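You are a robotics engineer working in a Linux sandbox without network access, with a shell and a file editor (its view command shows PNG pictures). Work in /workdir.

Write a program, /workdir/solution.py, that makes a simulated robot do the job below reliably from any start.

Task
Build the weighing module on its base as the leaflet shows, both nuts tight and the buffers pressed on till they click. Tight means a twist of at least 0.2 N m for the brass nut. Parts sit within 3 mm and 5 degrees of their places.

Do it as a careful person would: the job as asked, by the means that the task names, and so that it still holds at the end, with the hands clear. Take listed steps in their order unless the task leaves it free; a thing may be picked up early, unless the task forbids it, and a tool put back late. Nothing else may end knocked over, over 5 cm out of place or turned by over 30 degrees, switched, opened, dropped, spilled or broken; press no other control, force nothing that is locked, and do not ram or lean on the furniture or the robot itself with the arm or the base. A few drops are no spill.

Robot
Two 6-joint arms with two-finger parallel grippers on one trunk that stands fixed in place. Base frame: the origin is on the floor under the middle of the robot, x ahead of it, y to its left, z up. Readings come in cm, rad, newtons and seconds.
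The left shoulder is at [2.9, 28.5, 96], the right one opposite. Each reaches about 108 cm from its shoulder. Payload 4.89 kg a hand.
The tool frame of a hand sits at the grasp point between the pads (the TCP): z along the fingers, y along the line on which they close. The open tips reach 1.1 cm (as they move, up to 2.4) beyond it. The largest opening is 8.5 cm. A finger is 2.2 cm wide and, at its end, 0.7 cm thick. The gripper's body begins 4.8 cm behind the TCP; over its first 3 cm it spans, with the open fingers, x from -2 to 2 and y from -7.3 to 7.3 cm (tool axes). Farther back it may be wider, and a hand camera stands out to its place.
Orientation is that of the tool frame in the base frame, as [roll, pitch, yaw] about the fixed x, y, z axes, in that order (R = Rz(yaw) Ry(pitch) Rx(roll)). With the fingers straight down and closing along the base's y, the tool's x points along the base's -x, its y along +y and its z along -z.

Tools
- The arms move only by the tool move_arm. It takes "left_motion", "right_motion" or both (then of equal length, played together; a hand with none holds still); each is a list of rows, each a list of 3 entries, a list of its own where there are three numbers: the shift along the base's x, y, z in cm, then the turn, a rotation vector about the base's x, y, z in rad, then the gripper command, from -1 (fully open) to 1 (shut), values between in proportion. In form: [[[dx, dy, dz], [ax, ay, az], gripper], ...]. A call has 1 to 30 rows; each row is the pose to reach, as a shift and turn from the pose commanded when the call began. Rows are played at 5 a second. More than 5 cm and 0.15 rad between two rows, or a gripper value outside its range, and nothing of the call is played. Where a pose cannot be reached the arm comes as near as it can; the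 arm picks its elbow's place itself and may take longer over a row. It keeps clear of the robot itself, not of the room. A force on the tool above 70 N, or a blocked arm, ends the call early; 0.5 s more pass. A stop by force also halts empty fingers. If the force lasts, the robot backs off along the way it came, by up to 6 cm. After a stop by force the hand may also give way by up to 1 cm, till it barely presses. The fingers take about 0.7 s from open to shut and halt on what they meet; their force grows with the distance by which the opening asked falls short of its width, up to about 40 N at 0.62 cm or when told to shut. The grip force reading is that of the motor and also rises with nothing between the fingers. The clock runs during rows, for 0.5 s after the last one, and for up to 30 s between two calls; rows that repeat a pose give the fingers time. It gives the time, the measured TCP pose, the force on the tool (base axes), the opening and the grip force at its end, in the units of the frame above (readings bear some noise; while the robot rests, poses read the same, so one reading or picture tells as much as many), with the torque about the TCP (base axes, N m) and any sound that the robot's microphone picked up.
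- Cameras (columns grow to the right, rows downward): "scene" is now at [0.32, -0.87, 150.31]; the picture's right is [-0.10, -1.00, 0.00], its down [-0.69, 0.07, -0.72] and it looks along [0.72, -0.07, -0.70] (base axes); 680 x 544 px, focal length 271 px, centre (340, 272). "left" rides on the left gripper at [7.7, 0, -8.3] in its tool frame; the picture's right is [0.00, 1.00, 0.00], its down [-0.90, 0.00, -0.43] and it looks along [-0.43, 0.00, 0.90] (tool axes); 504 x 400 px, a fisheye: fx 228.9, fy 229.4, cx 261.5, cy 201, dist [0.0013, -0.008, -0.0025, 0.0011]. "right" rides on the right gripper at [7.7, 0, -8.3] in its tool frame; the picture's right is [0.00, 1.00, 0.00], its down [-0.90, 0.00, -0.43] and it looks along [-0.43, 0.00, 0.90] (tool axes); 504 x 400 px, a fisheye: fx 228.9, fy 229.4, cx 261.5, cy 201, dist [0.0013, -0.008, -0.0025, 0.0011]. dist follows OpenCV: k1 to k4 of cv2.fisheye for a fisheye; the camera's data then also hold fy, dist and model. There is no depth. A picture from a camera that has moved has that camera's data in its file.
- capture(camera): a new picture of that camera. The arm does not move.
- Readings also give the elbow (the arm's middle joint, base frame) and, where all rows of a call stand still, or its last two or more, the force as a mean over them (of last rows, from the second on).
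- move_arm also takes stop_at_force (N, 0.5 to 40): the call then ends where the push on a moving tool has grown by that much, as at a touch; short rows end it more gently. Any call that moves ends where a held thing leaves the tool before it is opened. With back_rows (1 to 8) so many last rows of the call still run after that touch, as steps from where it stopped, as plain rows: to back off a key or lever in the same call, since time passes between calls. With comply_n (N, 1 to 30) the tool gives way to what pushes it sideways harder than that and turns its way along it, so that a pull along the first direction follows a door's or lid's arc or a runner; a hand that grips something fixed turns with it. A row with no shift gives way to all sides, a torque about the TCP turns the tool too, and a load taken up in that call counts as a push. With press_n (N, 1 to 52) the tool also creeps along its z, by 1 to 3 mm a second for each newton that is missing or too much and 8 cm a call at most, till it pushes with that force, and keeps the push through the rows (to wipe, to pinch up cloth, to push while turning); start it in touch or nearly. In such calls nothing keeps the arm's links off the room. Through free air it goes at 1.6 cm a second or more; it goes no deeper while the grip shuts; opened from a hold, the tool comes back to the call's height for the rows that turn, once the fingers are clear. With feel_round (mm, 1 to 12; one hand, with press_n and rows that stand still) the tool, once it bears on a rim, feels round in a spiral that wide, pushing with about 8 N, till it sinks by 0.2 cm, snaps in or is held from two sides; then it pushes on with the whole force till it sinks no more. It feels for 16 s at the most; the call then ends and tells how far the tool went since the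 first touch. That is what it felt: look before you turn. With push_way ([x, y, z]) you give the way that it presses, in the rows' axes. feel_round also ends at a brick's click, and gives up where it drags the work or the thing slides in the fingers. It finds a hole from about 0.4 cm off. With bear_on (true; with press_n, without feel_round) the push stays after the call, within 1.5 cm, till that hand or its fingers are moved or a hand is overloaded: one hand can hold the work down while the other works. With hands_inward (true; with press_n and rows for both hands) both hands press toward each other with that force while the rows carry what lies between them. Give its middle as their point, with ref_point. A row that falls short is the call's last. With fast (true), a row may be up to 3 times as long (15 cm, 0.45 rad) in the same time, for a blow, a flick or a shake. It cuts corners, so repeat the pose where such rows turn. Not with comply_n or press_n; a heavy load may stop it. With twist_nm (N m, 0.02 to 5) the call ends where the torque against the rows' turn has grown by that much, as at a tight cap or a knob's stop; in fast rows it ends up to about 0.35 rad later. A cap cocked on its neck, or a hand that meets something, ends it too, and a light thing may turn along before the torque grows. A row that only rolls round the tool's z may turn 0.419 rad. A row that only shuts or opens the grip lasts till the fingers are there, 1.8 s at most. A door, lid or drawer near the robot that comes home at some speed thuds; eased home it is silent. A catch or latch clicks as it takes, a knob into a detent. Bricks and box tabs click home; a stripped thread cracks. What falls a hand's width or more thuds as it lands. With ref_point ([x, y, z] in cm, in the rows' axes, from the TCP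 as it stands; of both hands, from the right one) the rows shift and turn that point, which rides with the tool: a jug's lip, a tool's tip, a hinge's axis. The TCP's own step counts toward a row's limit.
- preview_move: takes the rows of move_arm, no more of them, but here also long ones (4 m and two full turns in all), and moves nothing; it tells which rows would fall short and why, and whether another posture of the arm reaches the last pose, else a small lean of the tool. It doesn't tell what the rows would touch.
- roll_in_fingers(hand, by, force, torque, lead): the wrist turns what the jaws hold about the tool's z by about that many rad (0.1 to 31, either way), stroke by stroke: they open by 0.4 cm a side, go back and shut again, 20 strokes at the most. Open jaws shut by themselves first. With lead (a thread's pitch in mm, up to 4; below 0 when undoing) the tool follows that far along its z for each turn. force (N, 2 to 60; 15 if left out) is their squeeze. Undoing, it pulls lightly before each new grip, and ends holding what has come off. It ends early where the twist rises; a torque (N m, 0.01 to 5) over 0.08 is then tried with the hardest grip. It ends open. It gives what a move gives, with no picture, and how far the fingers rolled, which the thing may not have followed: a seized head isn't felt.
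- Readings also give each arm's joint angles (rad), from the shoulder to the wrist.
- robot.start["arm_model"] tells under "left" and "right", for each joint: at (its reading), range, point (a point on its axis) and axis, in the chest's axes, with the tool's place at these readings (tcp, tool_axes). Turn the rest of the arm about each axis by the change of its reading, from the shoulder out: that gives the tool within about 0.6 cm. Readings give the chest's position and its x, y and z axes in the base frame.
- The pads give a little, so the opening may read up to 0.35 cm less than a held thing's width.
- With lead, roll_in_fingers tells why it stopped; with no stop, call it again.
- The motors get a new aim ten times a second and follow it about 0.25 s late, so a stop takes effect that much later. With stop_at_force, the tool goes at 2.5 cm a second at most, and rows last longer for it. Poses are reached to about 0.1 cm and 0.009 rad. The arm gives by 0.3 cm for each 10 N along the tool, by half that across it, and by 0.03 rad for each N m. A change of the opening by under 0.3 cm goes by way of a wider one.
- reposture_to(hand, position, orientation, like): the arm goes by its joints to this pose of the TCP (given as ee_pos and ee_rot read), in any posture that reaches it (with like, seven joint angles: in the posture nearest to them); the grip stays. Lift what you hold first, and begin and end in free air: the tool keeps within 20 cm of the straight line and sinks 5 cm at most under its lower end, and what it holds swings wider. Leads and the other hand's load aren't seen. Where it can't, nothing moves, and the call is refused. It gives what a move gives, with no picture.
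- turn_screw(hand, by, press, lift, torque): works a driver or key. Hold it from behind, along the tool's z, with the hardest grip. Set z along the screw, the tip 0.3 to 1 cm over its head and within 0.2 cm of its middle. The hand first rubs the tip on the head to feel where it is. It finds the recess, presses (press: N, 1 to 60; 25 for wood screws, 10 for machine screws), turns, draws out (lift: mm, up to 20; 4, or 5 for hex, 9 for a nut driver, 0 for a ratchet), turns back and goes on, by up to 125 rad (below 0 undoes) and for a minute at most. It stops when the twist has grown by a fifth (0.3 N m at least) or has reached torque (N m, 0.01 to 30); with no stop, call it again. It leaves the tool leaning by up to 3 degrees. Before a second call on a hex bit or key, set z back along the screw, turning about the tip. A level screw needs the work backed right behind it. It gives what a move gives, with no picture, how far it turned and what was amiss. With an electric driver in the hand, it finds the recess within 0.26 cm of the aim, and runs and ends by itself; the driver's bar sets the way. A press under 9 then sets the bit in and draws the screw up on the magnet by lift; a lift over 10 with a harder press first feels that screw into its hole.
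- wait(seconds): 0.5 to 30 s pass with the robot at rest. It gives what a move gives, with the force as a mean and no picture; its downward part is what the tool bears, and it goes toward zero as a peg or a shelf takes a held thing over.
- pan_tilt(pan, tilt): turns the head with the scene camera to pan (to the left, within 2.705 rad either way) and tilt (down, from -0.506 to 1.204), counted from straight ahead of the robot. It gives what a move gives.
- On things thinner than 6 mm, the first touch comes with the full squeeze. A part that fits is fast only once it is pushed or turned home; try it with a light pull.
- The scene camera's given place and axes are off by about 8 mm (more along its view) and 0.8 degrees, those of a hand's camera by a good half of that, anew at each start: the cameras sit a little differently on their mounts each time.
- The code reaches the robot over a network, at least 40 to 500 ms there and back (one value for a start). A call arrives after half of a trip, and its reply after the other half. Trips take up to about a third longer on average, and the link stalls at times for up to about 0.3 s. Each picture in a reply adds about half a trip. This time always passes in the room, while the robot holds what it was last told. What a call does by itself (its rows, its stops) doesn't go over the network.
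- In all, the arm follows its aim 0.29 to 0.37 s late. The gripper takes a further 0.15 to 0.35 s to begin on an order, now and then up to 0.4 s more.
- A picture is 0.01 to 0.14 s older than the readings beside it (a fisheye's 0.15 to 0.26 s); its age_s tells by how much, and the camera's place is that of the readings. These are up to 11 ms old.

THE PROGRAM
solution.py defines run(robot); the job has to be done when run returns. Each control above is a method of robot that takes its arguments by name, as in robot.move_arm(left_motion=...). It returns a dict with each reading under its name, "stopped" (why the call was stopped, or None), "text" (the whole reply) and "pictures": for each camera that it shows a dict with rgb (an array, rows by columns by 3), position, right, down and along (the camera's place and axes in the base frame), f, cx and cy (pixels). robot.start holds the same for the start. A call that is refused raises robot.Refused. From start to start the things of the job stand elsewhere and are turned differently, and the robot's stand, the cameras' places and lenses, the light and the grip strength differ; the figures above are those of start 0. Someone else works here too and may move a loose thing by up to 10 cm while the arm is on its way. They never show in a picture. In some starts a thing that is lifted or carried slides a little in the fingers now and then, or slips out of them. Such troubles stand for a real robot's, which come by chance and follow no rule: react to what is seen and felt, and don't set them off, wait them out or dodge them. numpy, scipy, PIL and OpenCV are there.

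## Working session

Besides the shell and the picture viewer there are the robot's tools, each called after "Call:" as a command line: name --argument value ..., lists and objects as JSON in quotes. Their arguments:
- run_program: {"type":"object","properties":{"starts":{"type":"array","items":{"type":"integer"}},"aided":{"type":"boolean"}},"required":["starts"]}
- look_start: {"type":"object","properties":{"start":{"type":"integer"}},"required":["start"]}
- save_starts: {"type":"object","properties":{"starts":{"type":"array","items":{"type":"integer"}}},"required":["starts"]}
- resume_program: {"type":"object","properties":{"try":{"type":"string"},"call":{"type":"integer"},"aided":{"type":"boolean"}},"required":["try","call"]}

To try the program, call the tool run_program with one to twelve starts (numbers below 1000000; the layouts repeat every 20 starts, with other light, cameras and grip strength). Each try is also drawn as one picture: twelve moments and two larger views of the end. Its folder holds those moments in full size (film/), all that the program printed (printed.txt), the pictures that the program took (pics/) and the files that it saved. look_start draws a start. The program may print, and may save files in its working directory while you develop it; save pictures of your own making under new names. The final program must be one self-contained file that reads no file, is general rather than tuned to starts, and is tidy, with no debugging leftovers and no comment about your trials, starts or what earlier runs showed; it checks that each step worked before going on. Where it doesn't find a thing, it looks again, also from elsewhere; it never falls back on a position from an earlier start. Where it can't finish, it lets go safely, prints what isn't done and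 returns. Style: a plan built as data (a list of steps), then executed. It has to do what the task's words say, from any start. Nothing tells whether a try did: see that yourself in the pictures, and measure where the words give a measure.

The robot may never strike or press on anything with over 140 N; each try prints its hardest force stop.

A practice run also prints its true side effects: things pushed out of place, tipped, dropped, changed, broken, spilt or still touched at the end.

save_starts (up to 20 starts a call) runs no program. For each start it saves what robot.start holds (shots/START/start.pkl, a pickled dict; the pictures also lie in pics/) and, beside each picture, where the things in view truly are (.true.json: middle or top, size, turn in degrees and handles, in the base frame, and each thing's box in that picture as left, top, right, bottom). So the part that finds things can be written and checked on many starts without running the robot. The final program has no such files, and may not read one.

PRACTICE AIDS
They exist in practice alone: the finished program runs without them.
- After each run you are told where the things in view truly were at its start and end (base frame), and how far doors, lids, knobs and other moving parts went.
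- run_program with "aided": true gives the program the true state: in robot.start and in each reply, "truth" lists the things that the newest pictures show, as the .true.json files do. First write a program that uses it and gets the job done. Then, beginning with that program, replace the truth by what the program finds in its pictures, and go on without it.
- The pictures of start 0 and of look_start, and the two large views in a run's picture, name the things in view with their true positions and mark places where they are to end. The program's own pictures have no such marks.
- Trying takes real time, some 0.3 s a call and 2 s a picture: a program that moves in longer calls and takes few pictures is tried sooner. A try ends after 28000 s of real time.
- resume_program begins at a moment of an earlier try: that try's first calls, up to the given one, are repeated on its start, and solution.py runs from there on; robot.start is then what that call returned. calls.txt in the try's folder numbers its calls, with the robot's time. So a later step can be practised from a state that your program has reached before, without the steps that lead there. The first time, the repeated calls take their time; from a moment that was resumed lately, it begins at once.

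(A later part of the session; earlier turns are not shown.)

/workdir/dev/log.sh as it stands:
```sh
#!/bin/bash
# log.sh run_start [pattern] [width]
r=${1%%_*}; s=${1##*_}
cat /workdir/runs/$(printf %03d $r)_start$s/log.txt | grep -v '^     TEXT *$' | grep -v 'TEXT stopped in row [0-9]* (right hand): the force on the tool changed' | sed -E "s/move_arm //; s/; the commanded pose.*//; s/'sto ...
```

Call:
run_program --starts '[15,16,17,18,19,20,21,22,23,24,26,27]'

```text
start 15: the program ran to its end; ended at 1114 s after 338 calls; force stops 0; side effects: none; picture: runs/019_start15/film.png
truly, at the start (base frame, cm): spacer block middle [98.8, -3.9, 74.5], turned 52.0 degrees; load cell middle [73.9, 7.5, 76.5], turned -143.0 degrees; spacer block middle [68.9, 18.8, 74.5], turned -34.0 degrees; pan carrier middle [93.3, 16.1, 74.9], turned 147.0 degrees; weighing pan middle [92.7, -33.0, 75.0], turned -108.0 degrees; brass nut middle [79.1, -46.9, 74.8], turned -134.0 degrees; brass nut middle [70.0, -35.7, 74.8], turned -106.0 degrees; pan buffer middle [79.0, -30.3, 75.5], turned -41.0 degrees; pan buffer middle [64.7, -19.5, 75.5], turned -172.0 degrees; pan buffer middle [91.7, -46.7, 75.5], turned -149.0 degrees; pan buffer middle [67.3, -30.0, 75.5], turned -24.0 degrees; white plug middle [70.1, -65.0, 74.7], turned -90.0 degrees; green plug middle [77.9, -65.0, 74.7], turned -90.0 degrees; yellow plug middle [66.2, -70.0, 74.7], turned -90.0 degrees; module base middle [85.2, -11.0, 76.7], turned -90.0 degrees
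truly, at the end (base frame, cm): spacer block middle [85.1, -13.1, 79.1], turned 90.0 degrees; load cell middle [85.2, -9.0, 78.9], turned -90.0 degrees; spacer block middle [85.1, -5.0, 75.9], turned 90.0 degrees; pan carrier middle [85.2, -14.2, 80.5], turned -90.0 degrees; weighing pan middle [85.2, -14.3, 83.7], turned -90.0 degrees; brass nut middle [85.1, -3.8, 79.4], turned -1.0 degrees; pan buffer middle [80.7, -9.2, 82.1], turned -23.0 degrees; pan buffer middle [80.7, -19.2, 82.1], turned -131.0 degrees; white plug middle [70.1, -65.0, 74.7], turned -90.0 degrees; yellow plug middle [66.2, -70.0, 74.7], turned -90.0 degrees; green plug middle [77.9, -65.0, 74.7], turned -90.0 degrees; red plug middle [74.0, -70.0, 74.7], turned -90.0 degrees
The module is built.
calls 338 pictures 89 cpu 59 real 1352

start 16: the program ran to its end; ended at 1456 s after 389 calls; force stops 0; side effects: none; picture: runs/019_start16/film.png
truly, at the start (base frame, cm): spacer block middle [69.6, -2.6, 74.5], turned 102.0 degrees; load cell middle [73.4, 15.3, 76.5], turned -172.0 degrees; spacer block middle [96.0, 1.4, 74.5], turned 36.0 degrees; pan carrier middle [90.6, 14.6, 74.9], turned 172.0 degrees; weighing pan middle [97.6, -44.2, 75.0], turned -163.0 degrees; brass nut middle [71.6, -30.8, 74.8], turned -62.0 degrees; brass nut middle [74.6, -20.4, 74.8], turned -49.0 degrees; pan buffer middle [86.5, -31.3, 75.5], turned -45.0 degrees; pan buffer middle [77.8, -36.9, 75.5], turned 116.0 degrees; pan buffer middle [68.9, -19.6, 75.5], turned -52.0 degrees; pan buffer middle [83.4, -25.8, 75.5], turned -159.0 degrees; white plug middle [70.1, -65.0, 74.7], turned -90.0 degrees; yellow plug middle [66.2, -70.0, 74.7], turned -90.0 degrees; green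 plug middle [77.9, -65.0, 74.7], turned -90.0 degrees; red plug middle [74.0, -70.0, 74.7], turned -90.0 degrees
truly, at the end (base frame, cm): spacer block middle [85.2, -4.9, 75.9], turned 90.0 degrees; load cell middle [85.1, -9.0, 78.9], turned -90.0 degrees; spacer block middle [85.1, -13.2, 79.1], turned 90.0 degrees; pan carrier middle [85.0, -14.2, 80.5], turned -91.0 degrees; weighing pan middle [85.0, -14.2, 83.7], turned -90.0 degrees; brass nut middle [85.2, -3.8, 79.4], turned 68.0 degrees; pan buffer middle [89.5, -19.3, 82.1], turned -46.0 degrees; pan buffer middle [80.5, -19.2, 82.1], turned -53.0 degrees; pan buffer middle [80.6, -9.2, 82.1], turned 146.0 degrees; white plug middle [70.1, -65.0, 74.7], turned -90.0 degrees; yellow plug middle [66.2, -70.0, 74.7], turned -90.0 degrees; green plug middle [77.9, -65.0, 74.7], turned -90.0 degrees; red plug middle [74.0, -70.0, 74.7], turned -90.0 degrees
!! Trouble in travel at call 205: the hand was stopped on its way: stopped in row 7 (right hand): the held thing left the tool; the commanded pose is now the measured one
carrier: the hand was stopped on its way: stopped in row 7 (right hand): the held thing left the tool; the commanded pose is now the measured one
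The module is built.
calls 389 pictures 103 cpu 72 real 1720

start 17: the program ran to its end; ended at 1771 s after 568 calls; force stops 0; side effects: none; picture: runs/019_start17/film.png
truly, at the start (base frame, cm): spacer block middle [96.1, -10.2, 74.5], turned -65.0 degrees; load cell middle [68.7, 13.8, 76.5], turned 27.0 degrees; spacer block middle [81.8, 15.5, 74.5], turned 86.0 degrees; pan carrier middle [94.8, 15.2, 74.9], turned 64.0 degrees; weighing pan middle [77.6, -29.7, 75.0], turned 177.0 degrees; brass nut middle [73.6, -1.8, 74.8], turned 33.0 degrees; brass nut middle [76.0, -42.0, 74.8], turned 118.0 degrees; pan buffer middle [65.1, -5.9, 75.5], turned 143.0 degrees; pan buffer middle [71.5, -11.2, 75.5], turned -72.0 degrees; pan buffer middle [76.3, -54.3, 75.5], turned 51.0 degrees; pan buffer middle [91.3, -31.5, 75.5], turned 31.0 degrees; white plug middle [70.1, -65.0, 74.7], turned -90.0 degrees; yellow plug middle [66.2, -70.0, 74.7], turned -90.0 degrees; module base middle [85.2, -11.0, 76.7], turned -90.0 degrees; green plug middle [77.9, -65.0, 74.7], turned -90.0 degrees
truly, at the end (base frame, cm): spacer block middle [85.1, -13.1, 79.1], turned 91.0 degrees; load cell middle [85.1, -9.0, 78.9], turned -90.0 degrees; spacer block middle [85.2, -5.0, 75.9], turned 90.0 degrees; pan carrier middle [85.1, -14.2, 80.5], turned 91.0 degrees; weighing pan middle [85.1, -14.2, 83.7], turned -89.0 degrees; brass nut middle [85.1, -14.2, 81.4], turned 129.0 degrees; brass nut middle [85.2, -3.8, 79.4], turned 92.0 degrees; pan buffer middle [80.5, -9.3, 82.1], turned 91.0 degrees; pan buffer middle [89.7, -19.1, 82.1], turned -90.0 degrees; pan buffer middle [80.7, -19.3, 82.1], turned 69.0 degrees; white plug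 middle [70.1, -65.0, 74.7], turned -90.0 degrees; yellow plug middle [66.2, -70.0, 74.7], turned -90.0 degrees; green plug middle [77.9, -65.0, 74.7], turned -90.0 degrees; red plug middle [74.0, -70.0, 74.7], turned -90.0 degrees
!! Trouble in pick at call 94: the brass nut did not come up with the hand
lower nut: the brass nut did not come up with the hand
!! Trouble in click at call 314: the pan buffer did not click
buffer 2: the pan buffer did not click
The module is built.
calls 568 pictures 184 cpu 159 real 2048

start 18: the program ran to its end; ended at 1054 s after 333 calls; force stops 0; side effects: none; picture: runs/019_start18/film.png
truly, at the start (base frame, cm): spacer block middle [95.7, 0.1, 74.5], turned 163.0 degrees; load cell middle [79.4, 8.2, 76.5], turned -131.0 degrees; spacer block middle [80.7, 21.9, 74.5], turned -54.0 degrees; pan carrier middle [94.1, 17.3, 74.9], turned 80.0 degrees; weighing pan middle [92.3, -44.9, 75.0], turned 120.0 degrees; brass nut middle [76.8, -34.6, 74.8], turned 103.0 degrees; brass nut middle [84.0, -27.1, 74.8], turned 35.0 degrees; pan buffer middle [65.3, -24.8, 75.5], turned 13.0 degrees; pan buffer middle [69.2, -0.9, 75.5], turned -156.0 degrees; pan buffer middle [70.7, -37.4, 75.5], turned -49.0 degrees; pan buffer middle [75.7, -39.0, 75.5], turned -134.0 degrees; white plug middle [70.1, -65.0, 74.7], turned -90.0 degrees; yellow plug middle [66.2, -70.0, 74.7], turned -90.0 degrees; module base middle [85.2, -11.0, 76.7], turned -90.0 degrees
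truly, at the end (base frame, cm): spacer block middle [85.2, -13.1, 79.1], turned -90.0 degrees; load cell middle [85.1, -9.0, 78.9], turned -90.0 degrees; spacer block middle [85.1, -4.9, 75.9], turned -90.0 degrees; pan carrier middle [85.1, -14.2, 80.5], turned 90.0 degrees; weighing pan middle [85.0, -14.3, 83.7], turned -90.0 degrees; brass nut middle [85.1, -3.8, 79.4], turned 150.0 degrees; pan buffer middle [80.6, -9.2, 82.1], turned -156.0 degrees; pan buffer middle [80.6, -19.2, 82.1], turned -49.0 degrees; white plug middle [70.1, -65.0, 74.7], turned -90.0 degrees; yellow plug middle [66.2, -70.0, 74.7], turned -90.0 degrees; green plug middle [77.9, -65.0, 74.7], turned -90.0 degrees; red plug middle [74.0, -70.0, 74.7], turned -90.0 degrees
The module is built.
calls 333 pictures 91 cpu 58 real 1277

start 19: the program ran to its end; ended at 1226 s after 355 calls; force stops 0; side effects: none; picture: runs/019_start19/film.png
truly, at the start (base frame, cm): spacer block middle [68.3, 2.8, 74.5], turned -104.0 degrees; load cell middle [72.8, 16.9, 76.5], turned -72.0 degrees; spacer block middle [70.1, -14.0, 74.5], turned 49.0 degrees; pan carrier middle [91.2, 12.2, 74.9], turned -6.0 degrees; weighing pan middle [92.9, -39.4, 75.0], turned -64.0 degrees; brass nut middle [97.0, -7.2, 74.8], turned 130.0 degrees; brass nut middle [76.6, -28.4, 74.8], turned -141.0 degrees; pan buffer middle [81.4, -29.0, 75.5], turned 14.0 degrees; pan buffer middle [65.0, -12.3, 75.5], turned -1.0 degrees; pan buffer middle [78.6, -42.1, 75.5], turned 106.0 degrees; pan buffer middle [72.4, -41.8, 75.5], turned 66.0 degrees; module base middle [85.2, -11.0, 76.7], turned -90.0 degrees
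truly, at the end (base frame, cm): spacer block middle [85.1, -4.9, 75.9], turned -90.0 degrees; load cell middle [85.2, -9.0, 78.9], turned -90.0 degrees; spacer block middle [85.3, -13.0, 79.1], turned 90.0 degrees; pan carrier middle [85.2, -14.2, 80.5], turned 90.0 degrees; weighing pan middle [85.1, -14.2, 83.7], turned 90.0 degrees; brass nut middle [85.2, -14.2, 81.4], turned -29.0 degrees; brass nut middle [85.2, -3.8, 79.4], turned -29.0 degrees; pan buffer middle [80.7, -19.1, 82.1], turned 14.0 degrees; pan buffer middle [80.7, -9.1, 82.1], turned -2.0 degrees; pan buffer middle [89.7, -19.2, 82.1], turned 123.0 degrees; pan buffer middle [89.7, -9.2, 82.1], turned 100.0 degrees; white plug middle [70.1, -65.0, 74.7], turned -90.0 degrees; yellow plug middle [66.2, -70.0, 74.7], turned -90.0 degrees; green plug middle [77.9, -65.0, 74.7], turned -90.0 degrees; red plug middle [74.0, -70.0, 74.7], turned -90.0 degrees
The module is built.
calls 355 pictures 101 cpu 157 real 1541

start 20: the program ran to its end; ended at 1225 s after 449 calls; force stops 0; side effects: none; picture: runs/019_start20/film.png
truly, at the start (base frame, cm): spacer block middle [85.7, 14.9, 74.5], turned 116.0 degrees; load cell middle [74.1, 14.0, 76.5], turned -130.0 degrees; spacer block middle [73.4, -0.3, 74.5], turned -56.0 degrees; pan carrier middle [99.1, 19.9, 74.9], turned 83.0 degrees; weighing pan middle [80.4, -41.2, 75.0], turned -178.0 degrees; brass nut middle [74.5, -30.4, 74.8], turned -87.0 degrees; brass nut middle [69.9, -18.9, 74.8], turned -58.0 degrees; pan buffer middle [75.8, -7.5, 75.5], turned -76.0 degrees; pan buffer middle [67.9, -10.2, 75.5], turned -147.0 degrees; pan buffer middle [65.1, -32.4, 75.5], turned 86.0 degrees; white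 plug middle [70.1, -65.0, 74.7], turned -90.0 degrees; yellow plug middle [66.2, -70.0, 74.7], turned -90.0 degrees
truly, at the end (base frame, cm): spacer block middle [85.1, -13.0, 79.1], turned 89.0 degrees; load cell middle [85.1, -8.9, 78.9], turned -90.0 degrees; spacer block middle [85.2, -4.9, 75.9], turned 90.0 degrees; pan carrier middle [85.0, -14.2, 80.5], turned 89.0 degrees; weighing pan middle [85.1, -14.2, 83.7], turned -91.0 degrees; brass nut middle [85.2, -3.8, 79.4], turned 55.0 degrees; pan buffer middle [80.6, -9.1, 82.1], turned 13.0 degrees; pan buffer middle [80.5, -19.1, 82.1], turned -96.0 degrees; pan buffer middle [89.5, -19.3, 82.1], turned -166.0 degrees; white plug middle [70.1, -65.0, 74.7], turned -90.0 degrees; yellow plug middle [66.2, -70.0, 74.7], turned -90.0 degrees; green plug middle [77.9, -65.0, 74.7], turned -90.0 degrees; red plug middle [74.0, -70.0, 74.7], turned -90.0 degrees
!! Trouble in travel at call 50: the hand was stopped on its way: stopped in row 23 (right hand): the held thing left the tool; the commanded pose is now the measured one
lower spacer: the hand was stopped on its way: stopped in row 23 (right hand): the held thing left the tool; the commanded pose is now the measured one
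!! Trouble in lay at call 374: the weighing pan did not go over the buffers' tips
pan: the weighing pan did not go over the buffers' tips
!! Trouble in lay at call 397: the weighing pan did not go over the buffers' tips
pan: the weighing pan did not go over the buffers' tips
!! Trouble in lay at call 420: the weighing pan did not go over the buffers' tips
pan: the weighing pan did not go over the buffers' tips
The module is built.
calls 449 pictures 121 cpu 83 real 1520

start 21: the program ran to its end; ended at 1003 s after 335 calls; force stops 0; side effects: none; picture: runs/019_start21/film.png
truly, at the start (base frame, cm): spacer block middle [95.3, -20.9, 74.5], turned 96.0 degrees; load cell middle [69.7, 12.6, 76.5], turned 124.0 degrees; spacer block middle [71.0, -14.3, 74.5], turned -115.0 degrees; pan carrier middle [87.5, 16.0, 74.9], turned 10.0 degrees; weighing pan middle [88.2, -32.5, 75.0], turned -87.0 degrees; brass nut middle [67.5, -2.8, 74.8], turned -97.0 degrees; brass nut middle [98.7, -34.4, 74.8], turned -67.0 degrees; pan buffer middle [65.2, -40.4, 75.5], turned 164.0 degrees; pan buffer middle [78.1, -24.5, 75.5], turned 97.0 degrees; pan buffer middle [86.6, -47.4, 75.5], turned -54.0 degrees; pan buffer middle [68.6, -34.7, 75.5], turned 43.0 degrees; white plug middle [70.1, -65.0, 74.7], turned -90.0 degrees; yellow plug middle [66.2, -70.0, 74.7], turned -90.0 degrees
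truly, at the end (base frame, cm): spacer block middle [85.2, -13.1, 79.1], turned 90.0 degrees; load cell middle [85.2, -9.1, 78.9], turned -90.0 degrees; spacer block middle [85.1, -5.0, 75.9], turned -90.0 degrees; pan carrier middle [85.1, -14.3, 80.5], turned 90.0 degrees; weighing pan middle [85.2, -14.4, 83.7], turned 90.0 degrees; brass nut middle [85.2, -3.8, 79.4], turned -1.0 degrees; brass nut middle [85.1, -14.3, 81.4], turned 63.0 degrees; pan buffer middle [80.6, -19.3, 82.1], turned -178.0 degrees; pan buffer middle [80.7, -9.3, 82.1], turned 61.0 degrees; white plug middle [70.1, -65.0, 74.7], turned -90.0 degrees; yellow plug middle [66.2, -70.0, 74.7], turned -90.0 degrees; green plug middle [77.9, -65.0, 74.7], turned -90.0 degrees; red plug middle [74.0, -70.0, 74.7], turned -90.0 degrees
The module is built.
calls 335 pictures 89 cpu 61 real 1272

start 22: the program ran to its end; ended at 1116 s after 331 calls; force stops 0; side effects: none; picture: runs/019_start22/film.png
truly, at the start (base frame, cm): spacer block middle [71.1, -8.7, 74.5], turned -132.0 degrees; load cell middle [68.8, 10.7, 76.5], turned -86.0 degrees; spacer block middle [65.4, -1.3, 74.5], turned 11.0 degrees; pan carrier middle [88.1, 12.5, 74.9], turned -26.0 degrees; weighing pan middle [91.5, -35.7, 75.0], turned 18.0 degrees; brass nut middle [96.6, -14.1, 74.8], turned 143.0 degrees; brass nut middle [82.2, -50.3, 74.8], turned -138.0 degrees; pan buffer middle [79.0, -38.8, 75.5], turned -77.0 degrees; pan buffer middle [71.5, -20.6, 75.5], turned -108.0 degrees; pan buffer middle [67.7, -30.8, 75.5], turned -79.0 degrees; pan buffer middle [72.4, -25.8, 75.5], turned -32.0 degrees; white plug middle [70.1, -65.1, 74.7], turned -90.0 degrees; green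 plug middle [77.9, -65.1, 74.7], turned -90.0 degrees; yellow plug middle [66.2, -70.1, 74.7], turned -90.0 degrees; red plug middle [74.0, -70.1, 74.7], turned -90.0 degrees; blue plug middle [81.8, -70.1, 74.7], turned -90.0 degrees
truly, at the end (base frame, cm): spacer block middle [85.1, -13.1, 79.1], turned -90.0 degrees; load cell middle [85.2, -9.0, 78.9], turned -90.0 degrees; spacer block middle [85.2, -5.0, 75.9], turned 90.0 degrees; pan carrier middle [85.2, -14.1, 80.5], turned 90.0 degrees; weighing pan middle [85.2, -14.1, 83.7], turned 90.0 degrees; brass nut middle [85.2, -14.2, 81.4], turned -59.0 degrees; brass nut middle [85.2, -3.8, 79.4], turned -6.0 degrees; pan buffer middle [89.7, -9.1, 82.1], turned -89.0 degrees; pan buffer middle [80.7, -9.1, 82.1], turned -60.0 degrees; white plug middle [70.1, -65.1, 74.7], turned -90.0 degrees; yellow plug middle [66.2, -70.1, 74.7], turned -90.0 degrees; red plug middle [74.0, -70.1, 74.7], turned -90.0 degrees
The module is built.
calls 331 pictures 89 cpu 58 real 1344

start 23: the program ran to its end; ended at 1215 s after 397 calls; force stops 0; side effects: none; picture: runs/019_start23/film.png
truly, at the start (base frame, cm): spacer block middle [92.4, 13.4, 74.5], turned 103.0 degrees; load cell middle [69.7, 11.7, 76.5], turned 120.0 degrees; spacer block middle [68.6, -1.2, 74.5], turned -139.0 degrees; pan carrier middle [82.8, 4.0, 74.9], turned 98.0 degrees; weighing pan middle [82.8, -43.6, 75.0], turned 167.0 degrees; brass nut middle [96.2, -18.2, 74.8], turned 13.0 degrees; brass nut middle [67.9, -19.1, 74.8], turned 50.0 degrees; pan buffer middle [99.6, -10.1, 75.5], turned -158.0 degrees; pan buffer middle [74.4, -9.4, 75.5], turned -61.0 degrees; pan buffer middle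 [94.9, -42.7, 75.5], turned 149.0 degrees; pan buffer middle [68.4, -40.9, 75.5], turned -12.0 degrees; module base middle [85.2, -16.0, 76.7], turned -90.0 degrees; white plug middle [70.1, -70.0, 74.7], turned -90.0 degrees; yellow plug middle [66.2, -75.0, 74.7], turned -90.0 degrees; green plug middle [77.9, -70.0, 74.7], turned -90.0 degrees
truly, at the end (base frame, cm): spacer block middle [85.2, -18.2, 79.1], turned -90.0 degrees; load cell middle [85.1, -14.1, 78.9], turned -90.0 degrees; spacer block middle [85.1, -10.0, 75.9], turned -90.0 degrees; pan carrier middle [85.1, -19.3, 80.5], turned 91.0 degrees; weighing pan middle [85.1, -19.2, 83.7], turned -89.0 degrees; brass nut middle [85.2, -8.8, 79.4], turned 159.0 degrees; pan buffer middle [80.6, -14.4, 82.1], turned 112.0 degrees; pan buffer middle [89.6, -14.3, 82.1], turned -77.0 degrees; pan buffer middle [89.7, -24.3, 82.1], turned -149.0 degrees; white plug middle [70.1, -70.0, 74.7], turned -90.0 degrees; yellow plug middle [66.2, -75.0, 74.7], turned -90.0 degrees; green plug middle [77.9, -70.0, 74.7], turned -90.0 degrees; red plug middle [74.0, -75.0, 74.7], turned -90.0 degrees
The module is built.
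calls 397 pictures 108 cpu 72 real 1525

start 24: the program ran to its end; ended at 1098 s after 342 calls; force stops 0; side effects: none; picture: runs/019_start24/film.png
truly, at the start (base frame, cm): spacer block middle [67.3, -0.6, 74.5], turned 124.0 degrees; load cell middle [76.0, 8.7, 76.5], turned 114.0 degrees; spacer block middle [92.7, 5.4, 74.5], turned 176.0 degrees; pan carrier middle [94.2, 18.6, 74.9], turned -162.0 degrees; weighing pan middle [91.0, -33.3, 75.0], turned -72.0 degrees; brass nut middle [92.6, -53.8, 74.8], turned 173.0 degrees; brass nut middle [72.2, -46.3, 74.8], turned 139.0 degrees; pan buffer middle [74.4, -23.8, 75.5], turned -19.0 degrees; pan buffer middle [76.0, -33.5, 75.5], turned -82.0 degrees; pan buffer middle [69.8, -10.8, 75.5], turned 90.0 degrees; pan buffer middle [73.3, -5.2, 75.5], turned 174.0 degrees; white plug middle [70.1, -65.0, 74.7], turned -90.0 degrees; green plug middle [77.9, -65.0, 74.7], turned -90.0 degrees; yellow plug middle [66.2, -70.0, 74.7], turned -90.0 degrees; red plug middle [74.0, -70.0, 74.7], turned -90.0 degrees; blue plug middle [81.8, -70.0, 74.7], turned -90.0 degrees
truly, at the end (base frame, cm): spacer block middle [85.2, -4.9, 75.9], turned -90.0 degrees; load cell middle [85.2, -9.0, 78.9], turned -90.0 degrees; spacer block middle [85.2, -13.0, 79.1], turned -90.0 degrees; pan carrier middle [85.1, -14.2, 80.5], turned -90.0 degrees; weighing pan middle [85.1, -14.3, 83.7], turned 89.0 degrees; brass nut middle [85.2, -3.8, 79.4], turned -68.0 degrees; pan buffer middle [89.6, -19.2, 82.1], turned -19.0 degrees; pan buffer middle [80.7, -9.2, 82.1], turned -63.0 degrees; pan buffer middle [80.6, -19.2, 82.1], turned 72.0 degrees; pan buffer middle [89.7, -9.2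, 82.1], turned 174.0 degrees; white plug middle [70.1, -65.0, 74.7], turned -90.0 degrees; yellow plug middle [66.2, -70.0, 74.7], turned -90.0 degrees; green plug middle [77.9, -65.0, 74.7], turned -90.0 degrees; red plug middle [74.0, -70.0, 74.7], turned -90.0 degrees
The module is built.
calls 342 pictures 89 cpu 57 real 1379

start 26: the program ran to its end; ended at 951 s after 313 calls; force stops 0; side effects: none; picture: runs/019_start26/film.png
truly, at the start (base frame, cm): spacer block middle [71.6, 15.2, 74.5], turned -84.0 degrees; load cell middle [73.8, -16.0, 76.5], turned 100.0 degrees; spacer block middle [71.8, 0.0, 74.5], turned -9.0 degrees; pan carrier middle [88.7, 4.4, 74.9], turned 124.0 degrees; weighing pan middle [96.3, -48.6, 75.0], turned -146.0 degrees; brass nut middle [78.0, -49.6, 74.8], turned -52.0 degrees; brass nut middle [74.4, -27.9, 74.8], turned 136.0 degrees; pan buffer middle [96.6, -16.2, 75.5], turned 56.0 degrees; pan buffer middle [69.3, -27.5, 75.5], turned 76.0 degrees; pan buffer middle [77.6, -41.2, 75.5], turned 84.0 degrees; pan buffer middle [65.9, -39.7, 75.5], turned -61.0 degrees; white plug middle [70.1, -70.0, 74.7], turned -90.0 degrees; yellow plug middle [66.2, -75.0, 74.7], turned -90.0 degrees; green plug middle [77.9, -70.0, 74.7], turned -90.0 degrees; red plug middle [74.0, -75.0, 74.7], turned -90.0 degrees; blue plug middle [81.8, -75.0, 74.7], turned -90.0 degrees
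truly, at the end (base frame, cm): spacer block middle [85.1, -18.2, 79.1], turned -90.0 degrees; load cell middle [85.1, -14.0, 78.9], turned -90.0 degrees; spacer block middle [85.1, -9.9, 75.9], turned 90.0 degrees; pan carrier middle [85.0, -19.2, 80.5], turned -90.0 degrees; weighing pan middle [85.0, -19.2, 83.7], turned -90.0 degrees; brass nut middle [85.1, -8.8, 79.4], turned 76.0 degrees; brass nut middle [85.1, -19.2, 81.4], turned -130.0 degrees; pan buffer middle [80.5, -14.2, 82.1], turned 55.0 degrees; white plug middle [70.1, -70.0, 74.7], turned -90.0 degrees; yellow plug middle [66.2, -75.0, 74.7], turned -90.0 degrees; green plug middle [77.9, -70.0, 74.7], turned -90.0 degrees; red plug middle [74.0, -75.0, 74.7], turned -90.0 degrees
The module is built.
calls 313 pictures 87 cpu 55 real 1194

start 27: the program ran to its end; ended at 1005 s after 337 calls; force stops 0; side effects: none; picture: runs/019_start27/film.png
truly, at the start (base frame, cm): spacer block middle [70.0, -30.5, 74.5], turned 149.0 degrees; load cell middle [74.5, 6.7, 76.5], turned 94.0 degrees; spacer block middle [68.7, -12.4, 74.5], turned 1.0 degrees; pan carrier middle [91.2, 9.5, 74.9], turned -82.0 degrees; weighing pan middle [86.8, -41.1, 75.0], turned 95.0 degrees; brass nut middle [96.1, -8.0, 74.8], turned 147.0 degrees; brass nut middle [66.7, -41.1, 74.8], turned 168.0 degrees; pan buffer middle [68.0, -25.2, 75.5], turned -111.0 degrees; pan buffer middle [69.2, -17.3, 75.5], turned -173.0 degrees; pan buffer middle [90.2, -24.4, 75.5], turned 154.0 degrees; pan buffer middle [77.2, -43.3, 75.5], turned -11.0 degrees; module base middle [85.2, -11.0, 76.7], turned -90.0 degrees; white plug middle [70.1, -65.0, 74.7], turned -90.0 degrees; yellow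 plug middle [66.2, -70.0, 74.7], turned -90.0 degrees
truly, at the end (base frame, cm): spacer block middle [85.3, -4.8, 75.9], turned -90.0 degrees; load cell middle [85.2, -9.0, 78.9], turned -90.0 degrees; spacer block middle [85.2, -13.1, 79.1], turned -90.0 degrees; pan carrier middle [85.2, -14.2, 80.5], turned 90.0 degrees; weighing pan middle [85.2, -14.2, 83.7], turned -90.0 degrees; brass nut middle [85.2, -3.8, 79.4], turned -61.0 degrees; pan buffer middle [80.7, -19.2, 82.1], turned 167.0 degrees; pan buffer middle [89.7, -9.3, 82.1], turned 97.0 degrees; pan buffer middle [80.7, -9.2, 82.1], turned 25.0 degrees; white plug middle [70.1, -65.0, 74.7], turned -90.0 degrees; yellow plug middle [66.2, -70.0, 74.7], turned -90.0 degrees; red plug middle [74.0, -70.0, 74.7], turned -90.0 degrees
The module is built.
calls 337 pictures 89 cpu 58 real 1261
```

```bash
cd /workdir; ls runs/019_start20 | grep -v -E '^(look|ck)_' ; cd dev; for s in 15 16 17 18 19 20 21 22 23 24 26 27; do echo "== $s"; ./log.sh 19_$s 'inspect .* err' 200 | sed -E 's/ in base frame.*//; s/  inspect //; s/ yaw / y/; s/ tilt / t/; s/ score / s/; s/ err / /' | paste -sd'|' | sed 's/lower /l/g; s/upper /u/g; s/buffer /b/g; s/0\././g' | cut -c1-520; done
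```

```text
calls.txt
film
film.png
log.txt
pics
printed.txt
solution.py
== 15
lspacer (.04,-.05,.08) y.1 t.0 s.95|load cell (-.04,.02,.09) y-.2 t.5 s.88|lnut (-.02,.05,.19) y.0 t.0 s.92|uspacer (.01,-.04,.05) y.1 t.0 s.91|carrier (.05,.03,.09) y.2 t.6 s.93|unut (-.00,.01,.12) y.0 t.0 s.90|b1 (-.00,-.02,.14) y-.0 t.0 s.93|b2 (.01,-.03,.15) y.0 t.0 s.84|b3 (.01,-.00,.11) y-.0 t.0 s.93|b4 (-.02,-.05,.19) y-.0 t.0 s.84|pan (.05,-.01,.05) y-.4 t.5 s.91
== 16
lspacer (.01,.03,.09) y-.0 t.0 s.94|load cell (.04,-.04,.13) y-.2 t.5 s.87|lnut (.00,.11,.08) y-.0 t.0 s.89|uspacer (-.00,.08,.01) y.1 t.0 s.91|carrier (-.06,-.04,.08) y-.2 t.6 s.94|unut (-.01,-.05,.16) y.0 t.0 s.90|b1 (.03,-.08,.14) y-.0 t.0 s.89|b2 (.01,-.11,.13) y-.0 t.0 s.87|b3 (.04,-.04,.09) y-.0 t.1 s.93|b4 (-.01,-.06,.12) y-.0 t.0 s.86|pan (-.06,-.13,.04) y.2 t.7 s.91
== 17
lspacer (.02,-.01,.07) y-.4 t.0 s.92|load cell (-.01,.03,.09) y-.0 t1.2 s.83|lnut (-.03,.04,.18) y.0 t.0 s.94|uspacer (-.05,-.10,.07) y.3 t.0 s.88|carrier (-.09,-.07,.09) y.2 t.7 s.91|unut (.01,-.06,.11) y.0 t.0 s.88|b1 (.00,-.04,.16) y-.0 t.0 s.84|b2 (.13,.02,.17) y-.0 t.0 s.84|b3 (-.01,-.12,.12) y-.0 t.0 s.86|b4 (.14,-.09,.10) y-.0 t.0 s.84|pan (.01,-.05,.06) y.7 t.4 s.89
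== 18
lspacer (.04,-.09,.10) y-.2 t.0 s.97|load cell (.01,.04,.12) y-.0 t.9 s.88|lnut (-.02,-.02,.12) y.0 t.0 s.94|uspacer (.03,-.01,.09) y.1 t.0 s.92|carrier (-.00,-.10,.07) y.1 t.6 s.92|unut (-.00,-.01,.12) y.0 t.0 s.91|b1 (-.01,-.01,.15) y-.0 t.0 s.91|b2 (.01,-.06,.17) y-.0 t.0 s.83|b3 (.03,.01,.10) y-.0 t.0 s.94|b4 (.01,.00,.13) y-.0 t.0 s.83|pan (.04,-.05,.07) y-.1 t.3 s.91
== 19
lspacer (-.04,-.07,.02) y-.0 t.0 s.96|load cell (-.02,.06,.11) y-.1 t.5 s.79|lnut (-.02,.02,.09) y.0 t.0 s.93|uspacer (-.07,.04,.03) y-.2 t.0 s.89|carrier (-.06,-.01,.05) y.1 t.8 s.90|unut (-.02,-.01,.02) y.0 t.0 s.91|b1 (.01,-.02,.11) y-.0 t.0 s.90|b2 (.02,-.03,.13) y-.0 t.0 s.87|b3 (.01,-.02,.09) y-.0 t.0 s.87|b4 (-.00,.02,.11) y-.0 t.0 s.90|pan (.02,-.06,.05) y-.1 t.2 s.91
== 20
lspacer (-.04,.04,.14) y-.4 t.0 s.92|load cell (-.04,-.02,.24) y-.3 t2.0 s.78|lnut (-.01,.05,.12) y.0 t.0 s.89|uspacer (-.11,-.03,.12) y-1.4 t.0 s.81|carrier (-.00,-.08,.08) y-.5 t.6 s.88|unut (-.03,-.02,.11) y.0 t.0 s.89|b1 (-.03,-.03,.08) y-.0 t.0 s.77|b2 (-.00,-.06,.14) y-.0 t.1 s.85|b3 (-.03,-.01,-.05) y-.0 t.0 s.93|b4 (.03,-.03,.10) y-.0 t.0 s.82|pan (-.01,-.04,.04) y-.0 t1.3 s.82
== 21
lspacer (.06,-.06,.09) y-.2 t.0 s.97|load cell (.04,.03,.09) y-.4 t.6 s.85|lnut (-.03,.09,.12) y.0 t.0 s.95|uspacer (-.06,.05,.02) y-.1 t.0 s.91|carrier (.02,-.01,.08) y.1 t.4 s.92|unut (-.02,.02,.10) y.0 t.0 s.89|b1 (-.00,-.00,.13) y-.0 t.0 s.93|b2 (.02,-.04,.12) y-.0 t.0 s.84|b3 (.03,-.02,.09) y-.0 t.1 s.90|b4 (.01,.00,.06) y-.0 t.0 s.88|pan (.10,.05,.04) y.0 t.1 s.92
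== 22
lspacer (.06,-.00,.15) y.1 t.0 s.95|load cell (-.05,.06,.22) y-.0 t1.9 s.85|lnut (-.01,-.00,.07) y-.0 t.0 s.90|uspacer (.04,-.11,.11) y.1 t.0 s.85|carrier (-.07,-.02,.11) y.1 t.4 s.89|unut (-.05,-.09,.17) y.0 t.0 s.85|b1 (.00,-.03,.12) y-.0 t.0 s.87|b2 (-.03,-.05,.14) y.0 t.0 s.83|b3 (.02,.04,.02) y-.0 t.0 s.92|b4 (-.04,.00,.20) y-.0 t.0 s.78|pan (-.06,.02,.05) y-.1 t.5 s.89
== 23
lspacer (.08,-.03,.18) y.1 t.0 s.94|load cell (.06,-.06,.11) y.1 t.3 s.90|lnut (.00,.05,.09) y-.0 t.0 s.91|uspacer (.04,.04,.10) y.2 t.0 s.93|carrier (.04,.02,.07) y.5 t.2 s.95|unut (-.00,-.02,.08) y.0 t.0 s.93|b1 (.03,-.02,.08) y-.0 t.0 s.92|b2 (.01,-.02,.10) y-.0 t.0 s.84|b3 (.03,.01,.07) y-.0 t.0 s.94|b4 (.01,-.01,.07) y-.0 t.0 s.84|pan (-.07,.01,.08) y-.1 t.5 s.90
== 24
lspacer (.02,.02,.21) y.1 t.0 s.95|load cell (-.04,.01,.22) y-.0 t.5 s.88|lnut (-.03,.05,.07) y-.0 t.0 s.91|uspacer (-.08,.06,.10) y-.6 t.0 s.85|carrier (.05,-.04,.14) y-.2 t.3 s.89|unut (-.04,.01,.12) y.0 t.0 s.82|b1 (-.05,.00,.12) y-.0 t.0 s.86|b2 (-.04,-.05,.15) y-.0 t.0 s.83|b3 (.00,-.02,.13) y-.0 t.0 s.87|b4 (-.05,.01,.11) y-.0 t.0 s.84|pan (.05,-.01,.08) y-.9 t.5 s.89
== 26
lspacer (.03,.02,.14) y-.1 t.0 s.95|load cell (.01,.01,.15) y-.4 t.7 s.82|lnut (-.00,.08,.14) y-.0 t.0 s.90|uspacer (.03,-.03,.08) y.4 t.0 s.86|carrier (-.01,-.07,.13) y.1 t.3 s.89|unut (-.00,-.02,.15) y-.0 t.0 s.89|b1 (-.01,-.03,.10) y-.0 t.0 s.89|b2 (.00,-.04,.15) y-.0 t.0 s.86|b3 (.04,-.06,.20) y-.0 t.0 s.86|b4 (.02,-.05,.13) y-.0 t.0 s.80|pan (.03,-.08,.04) y.1 t.2 s.88
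== 27
lspacer (-.05,.04,.14) y-.1 t.0 s.93|load cell (-.04,-.02,.23) y-.2 t.3 s.80|lnut (-.05,.05,.15) y.0 t.0 s.91|uspacer (.08,-.06,.17) y.0 t.0 s.89|carrier (.03,.05,.09) y-.2 t.4 s.90|unut (-.01,-.05,.17) y-.0 t.0 s.89|b1 (.00,-.05,.11) y-.0 t.0 s.83|b2 (.00,-.06,.17) y-.0 t.0 s.86|b3 (-.01,-.00,.03) y-.0 t.0 s.88|b4 (.01,-.03,.14) y-.0 t.0 s.82|pan (-.06,-.05,.07) y.0 t.2 s.87
```

```bash
cd /workdir/dev; for s in 16 17 19 20 23; do echo "== $s"; ./log.sh 19_$s '^==.*[^p] \(check|study |SEARCH|dragged|choose.*MOVE|choose None|put down|pick False|sight False|base moved|Trouble' 190 | grep -v line_up | cut -c1-170; done
```

```text
== 16
== lower spacer (checkpoint 40)
== load cell (checkpoint 64)
== lower nut (checkpoint 86)
  base moved (0.01,-0.13,0.00) yaw 0.3 tilt 0.0
== upper spacer (checkpoint 129)
  choose right MOVE spacer block (96.18,1.26,74.01) yaw 35.8 tilt 0.0 cost 2.10 lean 0.42 w 3.0 open 4.8
  sight False (96.18,1.26,74.01) yaw 35.8 tilt 0.0
  study spacer block [96.2  1.3] True centre [89.03  6.16 74.51] (89.03,6.16,74.01) yaw 28.8 tilt 0.0 up [0. 0. 1.] s0.86 stands TRUTH 
== carrier (checkpoint 178)
  choose left MOVE pan carrier (90.65,14.69,74.01) yaw 171.6 tilt 0.0 cost 0.00 lean 0.00 w 3.0 open 4.8
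  put down; astray []
!! Trouble in travel at call 205: the hand was stopped on its way: row 7: the held thing left the tool
== carrier (checkpoint 205)
  study pan carrier [81.5  3.7] True centre [80.59  8.09 74.96] (80.59,8.09,74.01) yaw 178.2 tilt 0.0 up [0. 0. 1.] s0.88 stands TRUTH 
== upper nut (checkpoint 240)
== buffer 1 (checkpoint 285)
== buffer 2 (checkpoint 306)
== buffer 3 (checkpoint 326)
== buffer 4 (checkpoint 346)
== pan (checkpoint 368)
  base moved (0.00,0.24,0.00) yaw -0.2 tilt 0.0
  base moved (-0.00,-0.18,0.00) yaw -0.0 tilt 0.0
== 17
== lower spacer (checkpoint 40)
== load cell (checkpoint 64)
== lower nut (checkpoint 86)
!! Trouble in pick at call 94: the brass nut did not come up with the hand
== lower nut (checkpoint 94)
  base moved (-0.06,0.34,0.00) yaw -0.0 tilt 0.0
  study brass nut [ 76.  -42.1] True centre [ 76.02 -41.69  75.49] (76.14,-41.23,76.12) yaw -104.5 tilt 142.8 up [-0.61  0.   -0.8 ] s0.78 fallen TRUTH 
  choose right MOVE brass nut (76.14,-41.23,76.12) yaw -104.5 tilt 142.8 cost 6.79 lean 1.02 w 2.65 open 4.5
  put down; astray ['(74.98,-42.02,74.59) yaw 0.1 tilt 44.1']
  study brass nut [ 75.5 -42. ] True centre [ 76.44 -41.94  75.43] (77.24,-41.93,75.44) yaw -178.8 tilt 90.7 up [-1.    0.   -0.01] s0.82 fallen TRUTH 
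  choose right MOVE brass nut (77.24,-41.93,75.44) yaw -178.8 tilt 90.7 cost 3.25 lean 0.70 w 2.65 open 4.5
  put down; astray []
  base moved (0.03,-0.46,0.00) yaw 0.1 tilt 0.0
== upper spacer (checkpoint 181)
  base moved (0.01,0.16,0.00) yaw -0.1 tilt 0.0
== carrier (checkpoint 205)
  choose left MOVE pan carrier (94.94,15.14,74.02) yaw 63.5 tilt 0.0 cost 1.88 lean 0.42 w 3.0 open 4.8
  put down; astray []
== upper nut (checkpoint 246)
== buffer 1 (checkpoint 274)
== buffer 2 (checkpoint 295)
!! Trouble in click at call 314: the pan buffer did not click
== buffer 2 (checkpoint 314)
  put down; astray ['(73.06,-19.53,74.61) yaw -0.2 tilt 0.4']
  study pan buffer [ 73.1 -19.5] False TRUTH 
  SEARCH pan buffer
  study pan buffer [ 72.9 -19.5] False TRUTH 
  study pan buffer [85.6 -2.2] False TRUTH 
  study pan buffer [ 85.2 -11.1] False TRUTH 
  study pan buffer [ 99.2 -11.2] False TRUTH 
  base moved (-0.05,0.19,0.00) yaw 0.0 tilt 0.0
  study pan buffer [ 85.  -33.1] False TRUTH 
  base moved (0.11,-0.33,0.00) yaw 0.0 tilt 0.0
  study pan buffer [85.4 10.9] True centre [ 72.62 -19.6   75.57] (72.62,-19.60,74.02) yaw 47.6 tilt 0.0 up [0. 0. 1.] s0.82 stands TRUTH 
  base moved (-0.02,0.25,0.00) yaw 0.1 tilt 0.0
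== buffer 3 (checkpoint 504)
== buffer 4 (checkpoint 526)
== pan (checkpoint 547)
== 19
== lower spacer (checkpoint 40)
  sight False (68.29,2.87,74.01) yaw 75.7 tilt 0.0
  pick False 4.85
== load cell (checkpoint 69)
== lower nut (checkpoint 91)
== upper spacer (checkpoint 120)
== carrier (checkpoint 143)
  choose left MOVE pan carrier (91.43,12.16,74.01) yaw 173.8 tilt 0.0 cost 0.01 lean 0.00 w 3.0 open 4.8
  put down; astray []
== upper nut (checkpoint 183)
  choose right MOVE brass nut (97.28,-7.37,74.01) yaw -0.0 tilt 0.0 cost 2.09 lean 0.42 w 2.65 open 4.5
  put down; astray []
== buffer 1 (checkpoint 229)
== buffer 2 (checkpoint 250)
== buffer 3 (checkpoint 270)
== buffer 4 (checkpoint 290)
== pan (checkpoint 310)
  SEARCH weighing pan
  study weighing pan [ 92.6 -39.6] True centre [ 92.88 -39.39  75.01] (92.88,-39.39,74.01) yaw 115.1 tilt 0.0 up [0. 0. 1.] s0.84 stands TRUTH 
== 20
== lower spacer (checkpoint 40)
!! Trouble in travel at call 50: the hand was stopped on its way: row 23: the held thing left the tool
== lower spacer (checkpoint 50)
  study spacer block [84.5 -4.5] True centre [82.06 -3.82 76.01] (82.06,-3.80,75.51) yaw 46.9 tilt 1.5 up [0.02 0.02 1.  ] s0.84 fallen TRUTH 
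  choose left MOVE spacer block (82.06,-3.80,75.51) yaw 46.9 tilt 1.5 cost 3.54 lean 0.02 w 4.4 open 6.2
  put down; astray []
== load cell (checkpoint 105)
  sight False (72.75,12.40,74.00) yaw -131.0 tilt 0.0
== lower nut (checkpoint 130)
== upper spacer (checkpoint 159)
== carrier (checkpoint 182)
  choose left MOVE pan carrier (99.24,19.67,74.00) yaw 82.5 tilt 0.0 cost 2.21 lean 0.05 w 1.6 open 3.4
  put down; astray []
== upper nut (checkpoint 223)
== buffer 1 (checkpoint 254)
== buffer 2 (checkpoint 276)
== buffer 3 (checkpoint 296)
== buffer 4 (checkpoint 317)
  choose left MOVE pan buffer (95.14,5.82,74.00) yaw -0.0 tilt 0.0 cost 0.81 lean 0.20 w 1.78 open 3.6
  put down; astray []
== pan (checkpoint 357)
  sight False (79.26,-40.23,74.00) yaw -88.3 tilt 0.0
  base moved (0.01,0.24,0.00) yaw 0.1 tilt 0.0
!! Trouble in lay at call 374: the weighing pan did not go over the buffers' tips
== pan (checkpoint 374)
  put down; astray []
  base moved (0.01,-0.22,0.00) yaw 0.2 tilt 0.0
  base moved (-0.01,0.23,0.00) yaw -0.2 tilt 0.0
!! Trouble in lay at call 397: the weighing pan did not go over the buffers' tips
== pan (checkpoint 397)
  put down; astray []
  base moved (0.02,-0.18,0.00) yaw -0.0 tilt 0.0
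!! Trouble in lay at call 420: the weighing pan did not go over the buffers' tips
== pan (checkpoint 420)
  put down; astray []
== 23
== lower spacer (checkpoint 39)
== load cell (checkpoint 63)
== lower nut (checkpoint 88)
== upper spacer (checkpoint 119)
  choose left MOVE spacer block (92.44,13.49,74.00) yaw 103.5 tilt 0.0 cost 0.17 lean 0.00 w 3.0 open 4.8
  put down; astray []
== carrier (checkpoint 160)
== upper nut (checkpoint 182)
  choose right MOVE brass nut (96.34,-18.11,74.00) yaw 0.0 tilt 0.0 cost 0.42 lean 0.10 w 2.65 open 4.5
  put down; astray []
== buffer 1 (checkpoint 229)
  sight False (68.41,-40.82,74.00) yaw -0.0 tilt 0.0
  study pan buffer [ 68.4 -40.8] True centre [ 71.98 -35.37  74.94] (71.15,-36.67,75.06) yaw 57.3 tilt 94.5 up [-1.    0.   -0.08] s0.90 fallen TRUTH 
  choose right MOVE pan buffer (71.15,-36.67,75.06) yaw 57.3 tilt 94.5 cost 4.35 lean 0.30 w 1.78 open 3.6
  put down; astray ['(70.53,-33.94,74.15) yaw -90.1 tilt 17.3']
  study pan buffer [ 70.5 -34.4] True centre [ 70.58 -34.05  75.55] (70.58,-34.05,74.00) yaw -153.8 tilt 0.0 up [0. 0. 1.] s0.95 stands TRUTH 
== buffer 2 (checkpoint 292)
== buffer 3 (checkpoint 313)
== buffer 4 (checkpoint 335)
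  choose right MOVE pan buffer (99.74,-9.95,74.00) yaw 0.0 tilt 0.0 cost 1.71 lean 0.42 w 1.78 open 3.6
  put down; astray []
== pan (checkpoint 374)
  sight False (83.61,-44.76,74.00) yaw 77.0 tilt 0.0
  base moved (0.08,-0.20,0.00) yaw 0.2 tilt 0.0
```

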